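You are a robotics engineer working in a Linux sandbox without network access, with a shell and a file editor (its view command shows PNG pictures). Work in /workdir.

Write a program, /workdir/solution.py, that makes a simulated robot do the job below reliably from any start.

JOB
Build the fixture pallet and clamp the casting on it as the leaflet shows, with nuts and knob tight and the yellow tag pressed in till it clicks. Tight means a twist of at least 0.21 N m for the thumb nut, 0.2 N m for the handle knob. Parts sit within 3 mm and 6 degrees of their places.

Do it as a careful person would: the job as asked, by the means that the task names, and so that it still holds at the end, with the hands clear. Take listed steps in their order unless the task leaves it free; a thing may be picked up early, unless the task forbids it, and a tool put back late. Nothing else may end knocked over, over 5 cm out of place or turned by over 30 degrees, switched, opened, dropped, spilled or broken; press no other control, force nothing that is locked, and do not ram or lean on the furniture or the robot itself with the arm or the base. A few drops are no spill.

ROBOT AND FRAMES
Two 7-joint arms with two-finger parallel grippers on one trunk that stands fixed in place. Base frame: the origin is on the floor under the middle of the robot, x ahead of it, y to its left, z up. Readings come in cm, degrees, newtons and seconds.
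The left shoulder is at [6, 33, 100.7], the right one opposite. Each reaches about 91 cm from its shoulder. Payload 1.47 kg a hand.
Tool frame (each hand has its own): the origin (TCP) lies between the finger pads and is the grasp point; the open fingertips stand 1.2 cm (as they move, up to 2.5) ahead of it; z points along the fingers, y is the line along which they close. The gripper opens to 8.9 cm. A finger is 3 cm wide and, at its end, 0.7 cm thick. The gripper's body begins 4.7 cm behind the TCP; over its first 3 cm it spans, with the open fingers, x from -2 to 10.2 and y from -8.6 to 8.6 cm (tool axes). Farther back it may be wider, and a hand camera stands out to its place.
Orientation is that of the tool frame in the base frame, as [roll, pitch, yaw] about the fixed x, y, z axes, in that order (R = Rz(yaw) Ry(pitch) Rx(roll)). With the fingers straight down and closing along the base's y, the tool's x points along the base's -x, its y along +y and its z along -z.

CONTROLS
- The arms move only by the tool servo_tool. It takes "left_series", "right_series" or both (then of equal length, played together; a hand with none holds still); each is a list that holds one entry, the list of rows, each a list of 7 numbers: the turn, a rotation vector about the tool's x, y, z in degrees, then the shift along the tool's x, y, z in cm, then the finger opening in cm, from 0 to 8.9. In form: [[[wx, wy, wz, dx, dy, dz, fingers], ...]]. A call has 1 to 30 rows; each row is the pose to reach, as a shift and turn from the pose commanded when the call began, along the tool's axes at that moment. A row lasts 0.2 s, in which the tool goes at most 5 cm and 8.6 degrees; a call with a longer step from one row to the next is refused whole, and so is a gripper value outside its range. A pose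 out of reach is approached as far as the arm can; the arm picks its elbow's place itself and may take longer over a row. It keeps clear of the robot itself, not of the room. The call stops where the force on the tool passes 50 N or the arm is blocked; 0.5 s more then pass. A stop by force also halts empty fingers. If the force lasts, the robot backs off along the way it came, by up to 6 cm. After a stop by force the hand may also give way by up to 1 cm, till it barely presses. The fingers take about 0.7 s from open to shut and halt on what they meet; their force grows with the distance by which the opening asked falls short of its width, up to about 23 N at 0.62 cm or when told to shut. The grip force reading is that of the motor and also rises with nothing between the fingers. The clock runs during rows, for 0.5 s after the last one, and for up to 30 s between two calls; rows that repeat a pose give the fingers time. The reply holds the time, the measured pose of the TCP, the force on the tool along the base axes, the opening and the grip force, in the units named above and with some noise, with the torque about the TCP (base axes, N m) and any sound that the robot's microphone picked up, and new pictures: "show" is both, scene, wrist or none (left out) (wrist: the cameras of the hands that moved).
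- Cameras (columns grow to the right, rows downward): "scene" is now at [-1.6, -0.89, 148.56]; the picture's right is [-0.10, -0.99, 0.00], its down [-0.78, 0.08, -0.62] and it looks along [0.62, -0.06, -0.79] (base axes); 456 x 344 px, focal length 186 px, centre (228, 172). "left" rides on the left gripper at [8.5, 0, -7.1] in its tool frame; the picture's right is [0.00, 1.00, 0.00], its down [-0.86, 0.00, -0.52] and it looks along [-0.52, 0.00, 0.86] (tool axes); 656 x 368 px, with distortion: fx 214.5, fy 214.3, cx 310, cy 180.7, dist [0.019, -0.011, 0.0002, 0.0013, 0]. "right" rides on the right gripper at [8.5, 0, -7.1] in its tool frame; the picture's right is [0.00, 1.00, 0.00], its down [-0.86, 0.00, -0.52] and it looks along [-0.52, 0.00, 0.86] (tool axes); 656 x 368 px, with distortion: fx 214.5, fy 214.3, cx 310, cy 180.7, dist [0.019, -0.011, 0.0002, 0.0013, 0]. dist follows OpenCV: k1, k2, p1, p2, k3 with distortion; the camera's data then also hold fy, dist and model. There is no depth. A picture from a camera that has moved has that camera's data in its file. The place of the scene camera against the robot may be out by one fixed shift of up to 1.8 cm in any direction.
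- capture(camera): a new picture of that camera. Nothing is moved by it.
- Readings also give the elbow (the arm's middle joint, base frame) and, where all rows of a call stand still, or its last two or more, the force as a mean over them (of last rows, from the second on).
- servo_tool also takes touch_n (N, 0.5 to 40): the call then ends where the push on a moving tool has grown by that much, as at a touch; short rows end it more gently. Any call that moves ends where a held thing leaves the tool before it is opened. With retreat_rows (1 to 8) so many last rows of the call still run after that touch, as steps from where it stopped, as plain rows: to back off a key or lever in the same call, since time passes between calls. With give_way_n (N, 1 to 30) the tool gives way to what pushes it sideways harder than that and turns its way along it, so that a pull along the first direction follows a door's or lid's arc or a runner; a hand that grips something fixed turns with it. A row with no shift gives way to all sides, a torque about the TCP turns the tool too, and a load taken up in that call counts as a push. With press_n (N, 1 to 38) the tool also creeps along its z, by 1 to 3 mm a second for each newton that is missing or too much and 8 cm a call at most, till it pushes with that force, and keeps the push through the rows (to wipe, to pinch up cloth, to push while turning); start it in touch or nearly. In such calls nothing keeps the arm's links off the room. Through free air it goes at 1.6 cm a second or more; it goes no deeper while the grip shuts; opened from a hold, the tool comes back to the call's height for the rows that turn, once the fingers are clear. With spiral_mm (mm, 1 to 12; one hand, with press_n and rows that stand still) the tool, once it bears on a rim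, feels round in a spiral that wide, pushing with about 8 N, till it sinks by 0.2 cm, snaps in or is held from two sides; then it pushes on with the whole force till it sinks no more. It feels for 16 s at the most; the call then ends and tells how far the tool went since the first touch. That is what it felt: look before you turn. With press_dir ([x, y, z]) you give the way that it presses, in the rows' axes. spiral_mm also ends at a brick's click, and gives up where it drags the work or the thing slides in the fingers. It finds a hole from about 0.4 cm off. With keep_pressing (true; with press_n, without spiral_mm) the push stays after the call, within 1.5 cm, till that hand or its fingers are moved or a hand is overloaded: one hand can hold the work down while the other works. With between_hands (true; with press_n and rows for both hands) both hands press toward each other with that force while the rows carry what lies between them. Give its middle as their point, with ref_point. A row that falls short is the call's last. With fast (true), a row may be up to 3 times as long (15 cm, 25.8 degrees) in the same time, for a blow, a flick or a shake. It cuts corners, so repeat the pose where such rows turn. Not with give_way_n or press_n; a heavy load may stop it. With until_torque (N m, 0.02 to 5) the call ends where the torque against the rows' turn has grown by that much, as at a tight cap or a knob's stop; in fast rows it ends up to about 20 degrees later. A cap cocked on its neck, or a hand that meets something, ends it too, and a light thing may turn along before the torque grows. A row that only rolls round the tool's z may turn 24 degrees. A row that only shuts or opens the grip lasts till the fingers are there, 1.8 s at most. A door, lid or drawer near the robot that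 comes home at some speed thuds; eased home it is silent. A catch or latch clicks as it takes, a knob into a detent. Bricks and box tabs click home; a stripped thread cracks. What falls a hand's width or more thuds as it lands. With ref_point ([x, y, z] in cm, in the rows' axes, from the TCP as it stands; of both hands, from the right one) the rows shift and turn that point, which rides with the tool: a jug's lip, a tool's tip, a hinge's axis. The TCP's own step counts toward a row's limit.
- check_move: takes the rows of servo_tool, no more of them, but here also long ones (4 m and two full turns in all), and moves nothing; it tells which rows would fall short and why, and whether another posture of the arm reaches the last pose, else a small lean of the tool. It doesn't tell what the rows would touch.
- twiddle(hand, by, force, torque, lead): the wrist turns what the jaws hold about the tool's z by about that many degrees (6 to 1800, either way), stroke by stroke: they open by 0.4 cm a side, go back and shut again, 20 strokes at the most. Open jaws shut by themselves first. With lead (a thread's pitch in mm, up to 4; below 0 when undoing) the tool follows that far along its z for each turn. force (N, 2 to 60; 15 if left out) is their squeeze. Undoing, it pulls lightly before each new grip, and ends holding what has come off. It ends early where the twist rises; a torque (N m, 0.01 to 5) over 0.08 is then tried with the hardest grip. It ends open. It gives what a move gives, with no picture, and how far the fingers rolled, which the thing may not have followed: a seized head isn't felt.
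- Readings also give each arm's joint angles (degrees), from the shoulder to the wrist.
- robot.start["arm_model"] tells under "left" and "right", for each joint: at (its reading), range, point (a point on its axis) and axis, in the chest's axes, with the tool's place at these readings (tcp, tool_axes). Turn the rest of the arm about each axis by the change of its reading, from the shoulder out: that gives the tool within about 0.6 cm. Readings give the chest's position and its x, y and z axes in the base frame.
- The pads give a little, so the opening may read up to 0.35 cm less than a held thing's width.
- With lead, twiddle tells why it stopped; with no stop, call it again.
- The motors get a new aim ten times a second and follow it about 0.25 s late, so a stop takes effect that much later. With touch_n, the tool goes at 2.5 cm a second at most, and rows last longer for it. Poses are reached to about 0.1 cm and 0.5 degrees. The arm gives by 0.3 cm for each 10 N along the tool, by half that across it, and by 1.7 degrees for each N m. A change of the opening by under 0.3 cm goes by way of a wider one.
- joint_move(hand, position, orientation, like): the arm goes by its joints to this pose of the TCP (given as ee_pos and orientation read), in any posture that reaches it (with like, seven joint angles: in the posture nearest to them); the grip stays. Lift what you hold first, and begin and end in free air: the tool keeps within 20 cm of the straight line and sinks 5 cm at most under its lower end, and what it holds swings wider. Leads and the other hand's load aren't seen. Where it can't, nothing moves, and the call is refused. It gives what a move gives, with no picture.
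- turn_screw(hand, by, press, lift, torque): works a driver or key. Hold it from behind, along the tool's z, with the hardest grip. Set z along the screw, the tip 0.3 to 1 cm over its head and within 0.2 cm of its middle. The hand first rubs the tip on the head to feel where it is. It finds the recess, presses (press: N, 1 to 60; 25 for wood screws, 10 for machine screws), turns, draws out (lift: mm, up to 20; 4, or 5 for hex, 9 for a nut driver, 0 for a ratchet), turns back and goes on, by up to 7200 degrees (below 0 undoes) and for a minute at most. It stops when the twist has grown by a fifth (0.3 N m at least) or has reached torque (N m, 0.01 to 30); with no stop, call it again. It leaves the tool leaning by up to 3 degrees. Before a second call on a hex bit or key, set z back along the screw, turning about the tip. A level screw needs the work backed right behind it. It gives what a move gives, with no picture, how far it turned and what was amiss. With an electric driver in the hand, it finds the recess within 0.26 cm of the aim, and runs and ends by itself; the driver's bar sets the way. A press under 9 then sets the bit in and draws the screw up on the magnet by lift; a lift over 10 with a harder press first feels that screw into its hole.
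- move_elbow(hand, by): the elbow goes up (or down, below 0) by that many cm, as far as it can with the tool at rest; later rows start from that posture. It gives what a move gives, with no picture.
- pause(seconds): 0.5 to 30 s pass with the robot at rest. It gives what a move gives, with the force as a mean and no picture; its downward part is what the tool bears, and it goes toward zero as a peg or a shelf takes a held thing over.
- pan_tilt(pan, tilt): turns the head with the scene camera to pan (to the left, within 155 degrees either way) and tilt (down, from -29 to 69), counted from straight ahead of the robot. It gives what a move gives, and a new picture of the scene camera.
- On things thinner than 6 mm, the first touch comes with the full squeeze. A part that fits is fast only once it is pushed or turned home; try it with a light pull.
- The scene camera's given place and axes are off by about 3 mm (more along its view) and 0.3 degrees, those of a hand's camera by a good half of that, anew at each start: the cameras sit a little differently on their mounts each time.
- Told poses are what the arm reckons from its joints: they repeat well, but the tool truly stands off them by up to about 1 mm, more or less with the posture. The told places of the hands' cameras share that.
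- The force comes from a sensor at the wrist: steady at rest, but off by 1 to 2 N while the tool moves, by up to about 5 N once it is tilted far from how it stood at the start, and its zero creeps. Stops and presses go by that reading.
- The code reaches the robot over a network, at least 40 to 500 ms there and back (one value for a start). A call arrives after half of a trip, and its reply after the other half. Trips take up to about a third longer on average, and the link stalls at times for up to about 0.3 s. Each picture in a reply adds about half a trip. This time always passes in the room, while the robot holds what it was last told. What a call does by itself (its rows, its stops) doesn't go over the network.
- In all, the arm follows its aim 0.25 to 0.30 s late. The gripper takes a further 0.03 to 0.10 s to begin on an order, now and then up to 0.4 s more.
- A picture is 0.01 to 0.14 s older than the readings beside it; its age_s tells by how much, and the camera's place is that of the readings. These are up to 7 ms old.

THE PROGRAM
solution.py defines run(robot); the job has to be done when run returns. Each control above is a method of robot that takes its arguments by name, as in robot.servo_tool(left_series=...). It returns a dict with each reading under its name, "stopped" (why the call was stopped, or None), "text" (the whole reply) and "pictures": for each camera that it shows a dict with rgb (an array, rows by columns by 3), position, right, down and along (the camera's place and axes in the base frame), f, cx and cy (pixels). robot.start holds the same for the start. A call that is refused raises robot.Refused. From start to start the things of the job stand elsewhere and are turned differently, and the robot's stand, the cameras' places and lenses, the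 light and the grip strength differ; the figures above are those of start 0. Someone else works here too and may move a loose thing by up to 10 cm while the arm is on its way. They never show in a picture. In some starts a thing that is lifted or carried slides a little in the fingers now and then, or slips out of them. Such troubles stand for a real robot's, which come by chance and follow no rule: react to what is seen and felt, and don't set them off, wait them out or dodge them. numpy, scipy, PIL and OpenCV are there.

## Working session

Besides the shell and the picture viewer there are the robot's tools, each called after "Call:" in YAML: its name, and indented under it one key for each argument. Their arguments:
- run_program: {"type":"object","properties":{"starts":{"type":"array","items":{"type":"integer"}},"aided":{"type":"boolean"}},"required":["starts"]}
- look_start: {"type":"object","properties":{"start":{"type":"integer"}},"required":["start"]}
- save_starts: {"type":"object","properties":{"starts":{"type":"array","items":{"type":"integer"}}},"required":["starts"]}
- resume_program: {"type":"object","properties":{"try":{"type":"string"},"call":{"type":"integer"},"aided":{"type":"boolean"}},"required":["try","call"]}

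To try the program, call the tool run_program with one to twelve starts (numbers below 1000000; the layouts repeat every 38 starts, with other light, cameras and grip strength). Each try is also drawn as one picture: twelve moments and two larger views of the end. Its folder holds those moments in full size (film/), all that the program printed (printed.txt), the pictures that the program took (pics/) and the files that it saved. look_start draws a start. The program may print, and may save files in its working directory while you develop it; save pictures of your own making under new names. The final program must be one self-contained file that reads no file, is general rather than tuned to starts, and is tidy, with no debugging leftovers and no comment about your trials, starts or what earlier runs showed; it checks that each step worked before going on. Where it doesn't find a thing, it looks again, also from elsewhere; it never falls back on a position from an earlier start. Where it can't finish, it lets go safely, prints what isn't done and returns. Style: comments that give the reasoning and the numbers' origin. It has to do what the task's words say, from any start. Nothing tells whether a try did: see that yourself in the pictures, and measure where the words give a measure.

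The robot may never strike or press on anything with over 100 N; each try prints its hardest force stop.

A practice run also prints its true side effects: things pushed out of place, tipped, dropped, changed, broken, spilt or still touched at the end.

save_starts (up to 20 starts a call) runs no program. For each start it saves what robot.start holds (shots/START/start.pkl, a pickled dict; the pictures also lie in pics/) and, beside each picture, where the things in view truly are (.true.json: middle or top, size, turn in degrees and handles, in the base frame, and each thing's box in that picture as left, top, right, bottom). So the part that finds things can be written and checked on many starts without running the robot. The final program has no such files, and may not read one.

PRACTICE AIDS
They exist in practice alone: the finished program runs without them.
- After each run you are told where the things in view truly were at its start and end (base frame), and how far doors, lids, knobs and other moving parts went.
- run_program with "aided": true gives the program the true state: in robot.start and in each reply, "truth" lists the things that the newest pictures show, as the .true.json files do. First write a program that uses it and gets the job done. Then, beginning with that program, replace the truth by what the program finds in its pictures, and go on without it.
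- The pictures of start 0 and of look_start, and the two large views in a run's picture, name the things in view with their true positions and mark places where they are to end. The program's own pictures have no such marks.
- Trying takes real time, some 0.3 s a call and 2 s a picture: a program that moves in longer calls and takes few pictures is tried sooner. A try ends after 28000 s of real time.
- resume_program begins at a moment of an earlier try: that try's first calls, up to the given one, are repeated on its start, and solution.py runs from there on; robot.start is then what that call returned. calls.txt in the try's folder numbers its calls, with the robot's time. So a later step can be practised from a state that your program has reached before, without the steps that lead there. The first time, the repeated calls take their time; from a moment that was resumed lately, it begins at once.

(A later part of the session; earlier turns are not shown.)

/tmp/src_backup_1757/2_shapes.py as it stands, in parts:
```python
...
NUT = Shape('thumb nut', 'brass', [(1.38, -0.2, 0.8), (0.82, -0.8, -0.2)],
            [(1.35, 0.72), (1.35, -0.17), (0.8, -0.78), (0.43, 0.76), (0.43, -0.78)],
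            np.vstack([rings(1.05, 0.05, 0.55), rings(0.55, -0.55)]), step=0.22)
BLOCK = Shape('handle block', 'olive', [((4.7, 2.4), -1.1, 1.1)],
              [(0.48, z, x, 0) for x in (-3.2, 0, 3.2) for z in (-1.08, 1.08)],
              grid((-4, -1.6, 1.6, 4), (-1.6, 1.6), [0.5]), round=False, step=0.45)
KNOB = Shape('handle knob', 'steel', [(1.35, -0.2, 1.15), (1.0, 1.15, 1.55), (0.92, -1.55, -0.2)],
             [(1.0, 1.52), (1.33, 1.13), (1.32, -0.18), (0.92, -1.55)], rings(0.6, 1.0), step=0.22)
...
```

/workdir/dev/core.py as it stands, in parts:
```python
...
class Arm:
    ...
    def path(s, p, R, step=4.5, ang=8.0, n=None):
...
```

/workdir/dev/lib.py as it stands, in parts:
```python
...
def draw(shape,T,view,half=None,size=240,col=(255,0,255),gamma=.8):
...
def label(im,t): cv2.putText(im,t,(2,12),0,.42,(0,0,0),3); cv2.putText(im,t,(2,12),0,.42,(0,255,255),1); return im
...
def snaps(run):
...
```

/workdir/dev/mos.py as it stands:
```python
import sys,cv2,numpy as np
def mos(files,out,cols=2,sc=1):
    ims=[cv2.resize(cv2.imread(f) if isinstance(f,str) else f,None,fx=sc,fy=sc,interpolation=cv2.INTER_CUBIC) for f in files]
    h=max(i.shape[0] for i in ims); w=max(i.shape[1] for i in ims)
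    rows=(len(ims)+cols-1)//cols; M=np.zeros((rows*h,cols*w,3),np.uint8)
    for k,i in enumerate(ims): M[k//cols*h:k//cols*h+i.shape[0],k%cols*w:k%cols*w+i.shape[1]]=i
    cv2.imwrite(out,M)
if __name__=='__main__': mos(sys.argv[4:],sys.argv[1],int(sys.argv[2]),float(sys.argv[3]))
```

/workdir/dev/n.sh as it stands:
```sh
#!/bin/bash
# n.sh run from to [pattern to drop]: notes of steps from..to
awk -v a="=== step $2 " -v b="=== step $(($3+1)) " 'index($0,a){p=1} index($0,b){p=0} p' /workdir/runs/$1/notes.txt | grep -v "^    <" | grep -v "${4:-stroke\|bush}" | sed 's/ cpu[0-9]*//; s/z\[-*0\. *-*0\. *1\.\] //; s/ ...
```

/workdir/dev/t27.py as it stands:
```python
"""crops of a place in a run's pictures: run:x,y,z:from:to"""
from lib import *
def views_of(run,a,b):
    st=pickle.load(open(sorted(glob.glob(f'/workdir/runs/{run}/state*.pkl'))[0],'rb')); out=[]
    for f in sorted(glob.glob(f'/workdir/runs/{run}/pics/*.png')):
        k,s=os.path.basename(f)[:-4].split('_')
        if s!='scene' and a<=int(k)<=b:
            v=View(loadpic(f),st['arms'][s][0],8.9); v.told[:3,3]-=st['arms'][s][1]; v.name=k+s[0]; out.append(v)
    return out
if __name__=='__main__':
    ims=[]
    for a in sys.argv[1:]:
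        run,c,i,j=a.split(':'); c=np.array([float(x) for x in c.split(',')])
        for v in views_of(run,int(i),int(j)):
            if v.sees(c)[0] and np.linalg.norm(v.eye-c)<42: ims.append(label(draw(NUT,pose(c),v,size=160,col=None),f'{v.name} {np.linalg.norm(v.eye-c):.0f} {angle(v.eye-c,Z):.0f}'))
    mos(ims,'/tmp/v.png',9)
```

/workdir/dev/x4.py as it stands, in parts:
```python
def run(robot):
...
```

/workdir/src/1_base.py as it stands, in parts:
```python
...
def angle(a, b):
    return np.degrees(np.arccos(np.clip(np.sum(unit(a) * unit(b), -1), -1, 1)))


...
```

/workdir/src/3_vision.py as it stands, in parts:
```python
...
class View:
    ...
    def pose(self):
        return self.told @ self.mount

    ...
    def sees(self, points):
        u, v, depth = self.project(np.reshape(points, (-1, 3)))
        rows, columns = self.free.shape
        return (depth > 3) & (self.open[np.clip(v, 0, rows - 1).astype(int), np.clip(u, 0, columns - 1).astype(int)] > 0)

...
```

View /tmp/v.png

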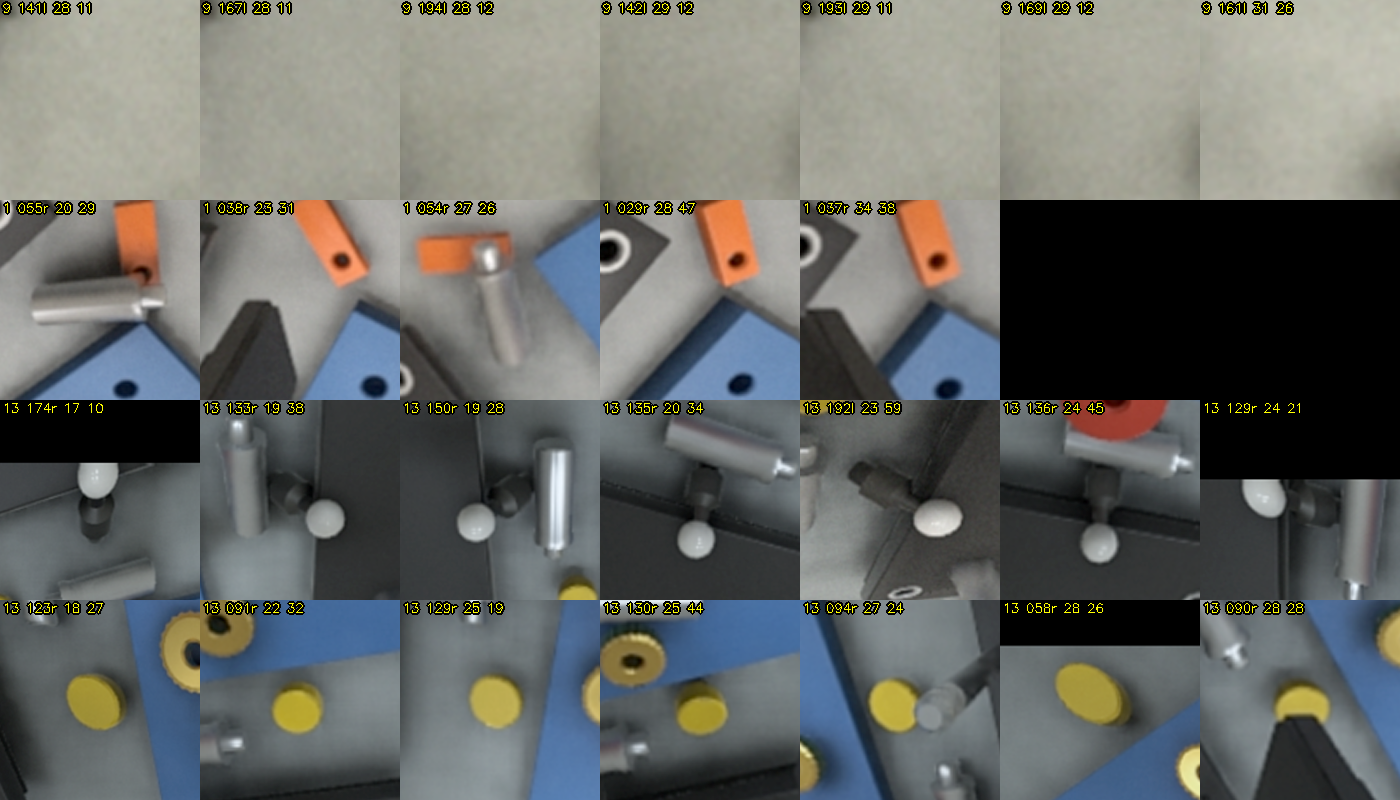

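```bash
cd /workdir/dev; cat > q.py <<'EOF'
from lib import *
from t27 import views_of
def picno(run,call):
    S=snaps(run); s=min(S,key=lambda s:abs(s['call']-call)); return int(os.path.basename(s['file'])[:3]),s['call']
ims=[]
def add(run,c,call,span_,n=9,shape=NUT):
    i,cc=picno(run,call); print(run,call,i,cc)
    c=np.array(c); vs=[v for v in views_of(run,i-span_[0],i+span_[1]) if v.sees(c)[0]]
    vs=sorted(vs,key=lambda v:np.linalg.norm(v.eye-c))[:n]
    ims.extend([label(draw(shape,pose(c),v,size=200,col=None),f'{run[9:]} {v.name} {np.linalg.norm(v.eye-c):.0f} {angle(v.eye-c,Z):.0f}') for v in vs]+[np.zeros((200,200,3),np.uint8)]*(n-len(vs)))
add('019_start9',(48.2,42.5,75.3),440,(0,60),7,KNOB)
add('019_start9',(48.2,42.5,75.3),650,(0,30),7,KNOB)
add('019_start13',(60.6,-10.8,74.85),252,(0,30),7,BLOCK)
mos(ims,'/tmp/v.png',7)
EOF
python q.py; cd ..; dev/n.sh 019_start9 10 10 | cut -c1-170 | head -14;  dev/n.sh 019_start13 3 3 | cut -c1-170 | tail -32
```

```text
019_start9 440 491 433
019_start9 650 712 646
019_start13 252 299 252
[432 1528s] === step 10 handle knob real 1796
[432 1528s] plan <handle knob [45.99 36.94 75.55] yaw 0 m0.50> left cost 0.5 True lean 0->0 w 2.7 hold [0 0 2.05] goal [47.9 6.06 80.66]
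[433 1533s] snap95 handle knob look 0.52 was 0.50 [-0.04 -0.03 0 ] TRUE[-0.05 -0.01 -0.05] tilt 0/0
[433 1533s] plan <handle knob [45.95 36.91 75.55] yaw 0 m0.50> left cost 0.3 True lean 0->0 w 2.7 hold [0 0 2.05] goal [47.9 6.06 80.66]
[437 1541s] gripped 2.69 [ 0.08 -0.01 0.06] [ 0.1 -0.3 -0.3]
[440 1547s] DROP handle knob [46.27 31.05 90.13] 0.0
[440 1547s] MISHAP the handle knob slipped from the fingers
[445 1554s] seek <handle knob [52.32 31.26 75.55] z[ 0 0 -1.] yaw 0 m0.22>
[446 1560s] sought <handle knob ?>
[446 1560s] seek <handle knob ?>
[447 1565s] sought <handle knob ?>
[458 1607s] survey again rack (array([ 59.15, -23.42, 74.81]), np.float64(0.011344459195233782)) leaflet [93.65 5.3 87.77]
[458 1607s] FOUND <handle knob [91.79 30.12 75.35] z[ 0.46 -0.89 0 ] yaw -63 m0.35> truth []
[458 1607s] plan <handle knob [91.79 30.12 75.35] z[ 0.46 -0.89 0 ] yaw -63 m0.35> left cost inf 
[208 670s] notice <tag [ 60.64 -12.78 74.85] yaw 0 m0.69> []
[208 670s] plan <post [ 64.41 -10.94 75.05] z[ 0.98 -0.2 0 ] yaw -11 m0.66> right cost 7.2 False lean 0->0 w 2.1 hold [-0.8 0 1.7] goal [50.49 -8.77 75.05]
[209 682s] snap49 post look 0.64 was 0.66 [-0.08 0.17 0 ] TRUE[-0.03 -0.12 0.05] tilt 91/90
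[209 682s] notice <tag [ 60.64 -12.78 74.85] yaw 0 m0.69> []
[209 682s] plan <post [ 64.33 -10.78 75.05] z[ 0.99 -0.17 0 ] yaw -10 m0.66> right cost 6.9 False lean 0->0 w 2.1 hold [-2. 0 1.7] goal [50.49 -8.77 75.05]
[212 693s] MISHAP the fingers met something on the way to the post
[216 697s] plan <post [ 64.33 -10.78 75.05] z[ 0.99 -0.17 0 ] yaw -10 m0.66> right cost 6.9 False lean 0->0 w 2.1 hold [-2. 0 1.7] goal [50.49 -8.77 75.05]
[217 704s] snap50 post look 0.54 was 0.66 [-0.01 0.01 0 ] TRUE[-0.02 -0.13 0.05] tilt 91/90
[218 710s] second look <post [ 64.38 -10.92 75.05] z[ 0.98 -0.18 0 ] yaw -10 m0.63>
[218 710s] snap51 post second 0.63 TRUE[-0.08 0.02 0.05] tilt 91/90
[218 710s] snap52 post second 0.63 TRUE[-0.08 0.02 0.05] tilt 91/90
[218 710s] notice <tag [ 60.64 -12.78 74.85] yaw 0 m0.69> [<tag [ 50.45 -18.12 76.45] z[ 0 0 -1.] yaw 0 m0.08>]
[218 710s] plan <post [ 64.38 -10.92 75.05] z[ 0.98 -0.18 0 ] yaw -10 m0.63> right cost 7.2 False lean 0->0 w 2.1 hold [-0.8 0 1.7] goal [50.49 -8.77 75.05]
[219 720s] snap53 post look 0.64 was 0.63 [-0.04 -0.09 0 ] TRUE[-0.04 0.11 0.05] tilt 91/90
[219 720s] notice <tag [ 60.64 -12.78 74.85] yaw 0 m0.69> []
[219 720s] plan <post [ 64.34 -11.01 75.05] z[ 0.98 -0.2 0 ] yaw -12 m0.63> right cost 6.8 False lean 0->0 w 2.1 hold [-0.8 0 1.7] goal [50.49 -8.77 75.05]
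[224 732s] gripped 2.03 [ 0.06 -0.03 0 ] [-0.3 0.1 0.02]
[227 742s] snap54 post hold 0.39 other 0.47 [ 0.02 0 0 ] 4 px 5 TRUE[ 0.06 0.04 -0.31] tilt 88/90
[233 751s] plan <post [50.62 -8.77 75.02] z[-1. 0 0.] yaw -29 m0.63> left cost 3.4 True lean 45->45 w 2.1 hold [0.57 0 3.16] goal [60.65 -3.07 79.39]
[235 762s] snap55 post look 0.55 was 0.63 [0.13 0.19 0 ] TRUE[-0.14 -0.13 0.08] tilt 91/90
[236 766s] second look <post [50.68 -8.8 75.05] z[-1. -0.01 0 ] yaw -179 m0.61>
[236 766s] snap56 post second 0.61 TRUE[-0.08 0.1 0.05] tilt 91/90
[236 766s] snap57 post second 0.61 TRUE[-0.08 0.1 0.05] tilt 91/90
[236 766s] notice <tag [ 60.64 -12.78 74.85] yaw 0 m0.69> []
[236 766s] plan <post [50.68 -8.8 75.05] z[-1. -0.01 0 ] yaw -179 m0.61> left cost 3.2 True lean 45->45 w 2.1 hold [0.57 0 3.16] goal [60.65 -3.07 79.39]
[237 770s] snap58 post look 0.59 was 0.61 [0.08 0.29 0 ] TRUE[-0.17 -0.18 0.05] tilt 91/90
[237 770s] notice <tag [ 60.64 -12.78 74.85] yaw 0 m0.69> []
[237 770s] plan <post [50.77 -8.52 75.05] z[-1. 0 0.] yaw 180 m0.61> left cost 2.9 True lean 45->45 w 2.1 hold [0.57 0 3.16] goal [60.65 -3.07 79.39]
[240 777s] gripped 2.07 [0.06 0.02 0.05] [ 0.26 -0.1 0.23]
[243 786s] snap59 post hold 0.63 other 0.42 [-0.11 0 0.21] -7 px 7 TRUE[-0.02 0.08 0.12] tilt 1/0
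[246 792s] insert left 0.04 of 1.10 [-0.04 -0.06] [-0.4 0.7 -1. ]
[249 796s] snap60 post seated 0.31 [0.06 0.1 0.03] 0.0 felt True TRUE[-0.11 -0.03 -0.02] tilt 0/0
```

View /tmp/v.png

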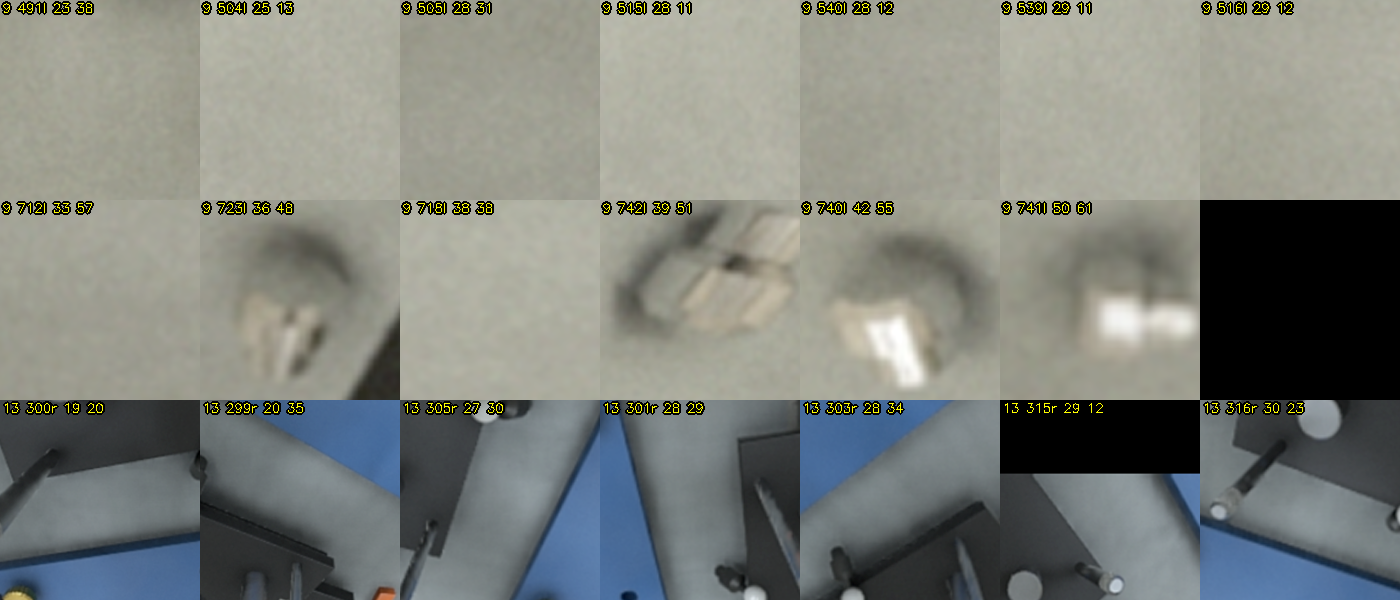

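```bash
cd /workdir; wc -l src/*; cat src/1_base.py src/2_shapes.py
```

```text
   114 src/1_base.py
   128 src/2_shapes.py
   255 src/3_vision.py
    84 src/4_world.py
   354 src/5_find.py
   222 src/6_arm.py
   300 src/7_plan.py
   668 src/8_job.py
  2125 total
"""Builds the fixture pallet and clamps the casting on it, in the leaflet's order.

Lengths are in cm, angles in degrees and forces in N. A pose is a 4 x 4 matrix in the base frame.
"""
import contextlib
import functools
import itertools
import re

import cv2
import numpy as np
from scipy.optimize import least_squares
from scipy.spatial.transform import Rotation, Slerp

# ---------------------------------------------------------------- geometry

X, Y, Z = np.eye(3)
TABLE = 74.0                        # height of the table top
CAMERA = np.array([8.5, 0, -7.1])   # a hand's camera in its tool frame
RANDOM = np.random.default_rng(0)


def unit(v):
    return v / (np.linalg.norm(v, axis=-1, keepdims=True) + 1e-9)


def turn(vector):
    """The rotation matrix (or matrices) for a rotation vector in degrees."""
    return Rotation.from_rotvec(vector, degrees=True).as_matrix()


def turn_of(matrix):
    return Rotation.from_matrix(matrix).as_rotvec(degrees=True)


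def pose(place=(0, 0, 0), axes=np.eye(3)):
    """One pose, or a stack of them if places or axes are stacked."""
    place, axes = np.asarray(place, float), np.asarray(axes, float)
    T = np.zeros(np.broadcast_shapes(place.shape[:-1], axes.shape[:-2]) + (4, 4))
    T[..., :3, :3], T[..., :3, 3], T[..., 3, 3] = axes, place, 1
    return T


def spin(axis, degrees):
    """A pose that only turns."""
    return pose(axes=turn(np.multiply.outer(degrees, axis)))


def inverse(T):
    return np.linalg.inv(T)


def apply(T, points):
    return np.asarray(points) @ np.swapaxes(T[..., :3, :3], -1, -2) + T[..., None, :3, 3]


def angle(a, b):
    return np.degrees(np.arccos(np.clip(np.sum(unit(a) * unit(b), -1), -1, 1)))


def bearing(v):
    return np.degrees(np.arctan2(v[..., 1], v[..., 0]))


def wrap(degrees, period=360):
    return (degrees + period / 2) % period - period / 2


def align(a, b):
    """The shortest rotation vector that takes direction a to b."""
    return unit(np.cross(a, b)) * angle(a, b)[..., None]


def grid(*axes):
    return np.stack(np.meshgrid(*axes, indexing='ij'), -1).reshape(-1, len(axes))


def span(low, high, step):
    return np.linspace(low, high, int(np.ceil((high - low) / step)) + 1)


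def box_points(low, high, step):
    """Points on the faces of a box."""
    points = grid(*[span(a, b, step) for a, b in zip(low, high)])
    return points[(np.isclose(points, low) | np.isclose(points, high)).any(1)]


def circle(radius, z, count, x=0, y=0):
    a = np.arange(count) * 2 * np.pi / count
    return np.c_[x + radius * np.cos(a), y + radius * np.sin(a), np.full(count, z)]


def fingertip(opening):
    """How far the fingertips stand ahead of the TCP: they swing on links 5.5 long, from 2.5 to 1.2."""
    return np.sqrt(5.5 ** 2 - ((opening - 1.7) / 2) ** 2) - 3.0


def gripper_boxes(opening):
    """The hand as boxes (low corner, high corner) in the tool frame, as the other hand's camera shows it."""
    g, t = opening / 2, fingertip(opening)
    finger = [((-1.2, g, t - 0.5), (1.2, g + 0.7, t)),              # the pad's end has cut corners
              ((-1.6, g, t - 1.1), (1.6, g + 0.7, t - 0.4)),
              ((-1.6, g, t - 4.4), (1.6, g + 1.25, t - 1.1)),
              ((-1.7, g, t - 5.6), (1.7, g + 2.7, t - 4.0)),        # knuckle and links
              ((-1.9, min(g, 1.5), -7.0), (1.9, g + 4.3, t - 5.6))]
    mirrored = [((a[0], -b[1], a[2]), (b[0], -a[1], b[2])) for a, b in finger]
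    body = [((-2.3, -5.2, -7.7), (2.3, 5.2, -4.7)),
            ((-3.7, -5.2, -15.0), (3.7, 5.2, -7.7)),
            ((-6.0, -2.5, -15.0), (-3.7, 2.5, -8.4)),               # connector
            ((3.7, -2.5, -14.0), (6.8, 2.5, -9.2)),                 # bracket
            ((6.8, -2.4, -12.3), (11.2, 2.4, -6.5)),                # camera
            ((-4.6, -4.6, -30.0), (4.6, 4.6, -15.0))]               # wrist
    return np.array(finger + mirrored + body)


# ---------------------------------------------------------------- the parts

class Shape:
    """A part's model, about the middle of its bounding box, with z as its axis.

    solids: cylinders (radius, bottom, top) and boxes ((half x, half y), bottom, top).
    rims: circles (radius, z) or (radius, z, x, y) that show as edges.
    inside: points that show the part's colour from any side.
    ball: (radius, z) of a sphere on the axis.  lines: straight edges other than those of the boxes.
    """

    def __init__(self, name, colour, solids, rims, inside, round=True, ball=None, lines=(), step=0.3):
        self.name, self.colour, self.solids, self.round, self.ball = name, colour, solids, round, ball
        self.inside = np.array(inside, float)
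        lines, surface = list(lines), []
        for size, low, high in solids:
            if np.ndim(size):
                corners = grid((-size[0], size[0]), (-size[1], size[1]), (low, high))
                lines += [(a, b) for a, b in itertools.combinations(corners, 2) if (a != b).sum() == 1]
                surface.append(box_points(corners[0], corners[-1], 0.8))
            else:
                # Seen from +x, as facing() arranges, a cylinder's sides lie at +-y.
                lines += [((0, y, low), (0, y, high)) for y in (-size, size) if round]
                surface += [circle(size, z, int(6 + 7 * size)) for z in span(low, high, 0.8)]
                surface += [circle(r, high, int(1 + 7 * r)) for r in np.arange(0, size, 0.9)]
        if ball:
            surface += [circle(ball[0] * np.cos(a), ball[1] + ball[0] * np.sin(a), 10) for a in (0, np.pi / 4, np.pi / 2)]
        self.surface = np.vstack(surface)
        self.radius = np.linalg.norm(self.surface, axis=1).max()
        self.low, self.high = self.surface[:, 2].min(), self.surface[:, 2].max()

        def ring(radius, middle, axes=np.eye(3)):
            points = circle(radius, 0, max(10, int(2 * np.pi * radius / step)))
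            return np.c_[points @ axes.T + middle, np.cross(Z, points) @ axes.T * 2 * np.pi / len(points)]

        # Each row of an outline is a point and the short step along the edge that it stands for.
        edges = [ring(radius, (*(middle or (0, 0)), z)) for radius, z, *middle in rims]
        for a, b in np.array(lines, float):
            n = int(np.ceil(np.linalg.norm(b - a) / step))
            edges.append([(*(a + (b - a) * (i + 0.5) / n), *((b - a) / n)) for i in range(n)])
        edges, outlines = np.vstack(edges), []
        for up, about in grid(np.arange(-90, 91, 6), [0] if round else np.arange(15, 360, 30)):
            towards = turn(Z * about) @ turn(Y * (90 - up))
            rows = np.vstack([edges, ring(ball[0], Z * ball[1], towards)]) if ball else edges
            rays = unit(20 * towards[:, 2] - rows[:, :3]) * np.geomspace(0.15, 6, 14)[:, None, None]
            outlines.append(rows[~self.holds(rows[:, :3] + rays, -0.07).any(0)])
        self.outlines = np.zeros((len(outlines), max(map(len, outlines)), 6), np.float32)
        for padded, rows in zip(self.outlines, outlines):
            padded[:len(rows)] = rows

    def holds(self, points, margin=0):
        """Which points, given in the part's frame, lie inside it."""
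        x, y, z = np.moveaxis(points, -1, 0)
        radius = np.hypot(x, y)
        within = [(z > low - margin) & (z < high + margin) &
                  ((abs(x) < size[0] + margin) & (abs(y) < size[1] + margin) if np.ndim(size) else radius < size + margin)
                  for size, low, high in self.solids]
        return np.any(within + ([np.hypot(radius, z - self.ball[1]) < self.ball[0] + margin] if self.ball else []), 0)

    def facing(self, poses, eye):
        """The poses, with round parts turned to face the eye, and which of the outlines shows from there."""
        local = np.einsum('nij,ni->nj', poses[:, :3, :3], eye - poses[:, :3, 3])
        up = np.round((180 - angle(local, Z)) / 6).astype(int)
        if not self.round:
            return poses, 12 * up + (bearing(local) // 30).astype(int) % 12
        (c, s), turned = unit(local[:, :2] + 1e-6).T[..., None], poses.copy()
        turned[..., 0], turned[..., 1] = c * poses[..., 0] + s * poses[..., 1], c * poses[..., 1] - s * poses[..., 0]
        return turned, up


def rings(radius, *heights):
    return np.vstack([circle(radius, z, 6) for z in heights])


# Colours by log red/green, log blue/green and log brightness against the table. The bounds are wide,
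# since cast and exposure differ from picture to picture.
COLOURS = {
    'red': lambda r, b, v: ramp(r, 0.5, 0.8) * ramp(b, -0.5, -0.35),
    'orange': lambda r, b, v: ramp(r, 0.3, 0.5) * ramp(-b, 0.15, 0.3),
    'yellow': lambda r, b, v: ramp(-b, 0.35, 0.7) * ramp(-r, -0.45, -0.3),
    'brass': lambda r, b, v: ramp(-b, 0.15, 0.35) * ramp(b, -1.15, -0.8) * ramp(-r, -0.45, -0.3),
    'olive': lambda r, b, v: ramp(-b, 0.02, 0.09) * ramp(-v, -0.15, 0.05) * ramp(b, -0.45, -0.3),
    'blue': lambda r, b, v: ramp(b - r, 0.3, 0.55),
    'dark': lambda r, b, v: ramp(-v, 0.35, 0.7),
    'steel': lambda r, b, v: ramp(r - b, -0.9, -0.6) * ramp(b - r, -0.6, -0.35) * ramp(v, -1.2, -0.85),
    'light': lambda r, b, v: ramp(-abs(b - r), -0.45, -0.25) * ramp(v, -0.6, -0.3),
}
BRIGHT = ('red', 'orange', 'yellow', 'brass')

# Sizes as measured with the hand cameras and the finger gap.
POST = Shape('rest post', 'steel', [(1.05, -2.2, 3.3), (0.58, -3.3, -2.2)],
             [(1.0, 3.28), (1.12, -2.15), (0.55, -3.3)], rings(0.4, -1.2, 0.6, 2.4, 3.2))
TAG = Shape('tag', 'yellow', [(1.2, -0.25, 0.85), (0.8, -0.85, -0.25)], [(1.15, 0.83), (1.17, -0.25), (0.78, -0.85)],
            np.vstack([rings(0.7, 0.4), rings(0.1, 0.7)]), step=0.2)
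DATUM = Shape('datum ball', 'dark', [(0.9, -1.6, -0.1), (0.56, -2.7, -1.6), (0.3, -0.1, 1.0)],
              [(0.88, -0.1), (0.88, -1.6), (0.55, -2.68)], rings(0.45, -1.5, -0.9), ball=(0.87, 1.82), step=0.2)
PILLAR = Shape('centre pillar', 'red', [(1.78, -2.3, 2.3)],
               [(r, z) for r in (1.77, 0.46) for z in (-2.28, 2.28)], rings(1.3, -1.8, 0, 1.8))
SPIGOT = Shape('locating spigot', 'light', [(3.95, -1.45, -0.3), (3.5, -0.3, 0.2), (1.7, 0.2, 1.45)],
               [(3.95, -1.45), (3.93, -0.32), (3.5, 0.2), (1.7, 0.2), (1.62, 1.42), (0.37, 1.42), (0.4, -1.45)],
               rings(2.6, 0), step=0.45)
NUT = Shape('thumb nut', 'brass', [(1.38, -0.2, 0.8), (0.82, -0.8, -0.2)],
            [(1.35, 0.72), (1.35, -0.17), (0.8, -0.78), (0.43, 0.76), (0.43, -0.78)],
            np.vstack([rings(1.05, 0.05, 0.55), rings(0.55, -0.55)]), step=0.22)
BLOCK = Shape('handle block', 'olive', [((4.7, 2.4), -1.1, 1.1)],
              [(0.48, z, x, 0) for x in (-3.2, 0, 3.2) for z in (-1.08, 1.08)],
              grid((-4, -1.6, 1.6, 4), (-1.6, 1.6), [0.5]), round=False, step=0.45)
KNOB = Shape('handle knob', 'steel', [(1.35, -0.2, 1.15), (1.0, 1.15, 1.55), (0.92, -1.55, -0.2)],
             [(1.0, 1.52), (1.33, 1.13), (1.32, -0.18), (0.92, -1.55)], rings(0.6, 1.0), step=0.22)
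SLEEVE = Shape('clamp sleeve', 'steel', [(0.9, -4.45, 4.45)],
               [(r, z) for r in (0.89, 0.44) for z in (-4.43, 4.43)], rings(0.4, -3, 0, 2.5))
LUGS = circle(10.3, 1.7, 10)
CASTING = Shape('casting', 'light', [(9.4, -1.7, -1.2)],
                [(10.0, 1.7), (9.1, 1.7), (4.0, -0.8), (4.72, -0.8)] + [(0.28, 1.7, x, y) for x, y, _ in LUGS],
                rings(6.5, -1), round=False, step=0.6)
FINGER = Shape('clamp finger', 'orange', [((2.4, 0.9), -0.5, 0.5)], [(0.45, z, -1.1, 0) for z in (-0.5, 0.5)],
               grid((-2.0, 0, 1, 2.0), (-0.5, 0.5), [0]), round=False, step=0.22)
WASHER = Shape('clamp washer', 'steel', [(1.15, -0.25, 0.25)],
               [(r, z) for r in (1.14, 0.48) for z in (-0.25, 0.25)], rings(0.8, 0), step=0.2)

RACK_HOLES = np.array([[12, 10.5], [4.5, 10.5], [4.5, 3.5], [4.5, -3.5], [4.5, -10.5], [-3, -10.5]])
RACK_PINS = grid((-11.5, 12), (-3.5, -10.5))
RACK = Shape('rack', 'blue', [((15.5, 13.5), -0.8, 0.8)], [(0.72, 0.8, x, y) for x, y in RACK_HOLES],
             grid(span(-14, 14, 4), span(-12, 12, 4), [0.8]), round=False, step=1.0)
LEAFLET = Shape('leaflet', 'light', [((15.4, 21), -0.05, 0.05)], [],
                grid((-14.5, -4.8, 13), span(-20.5, 20.5, 4), [0]), round=False, step=1.5)
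```

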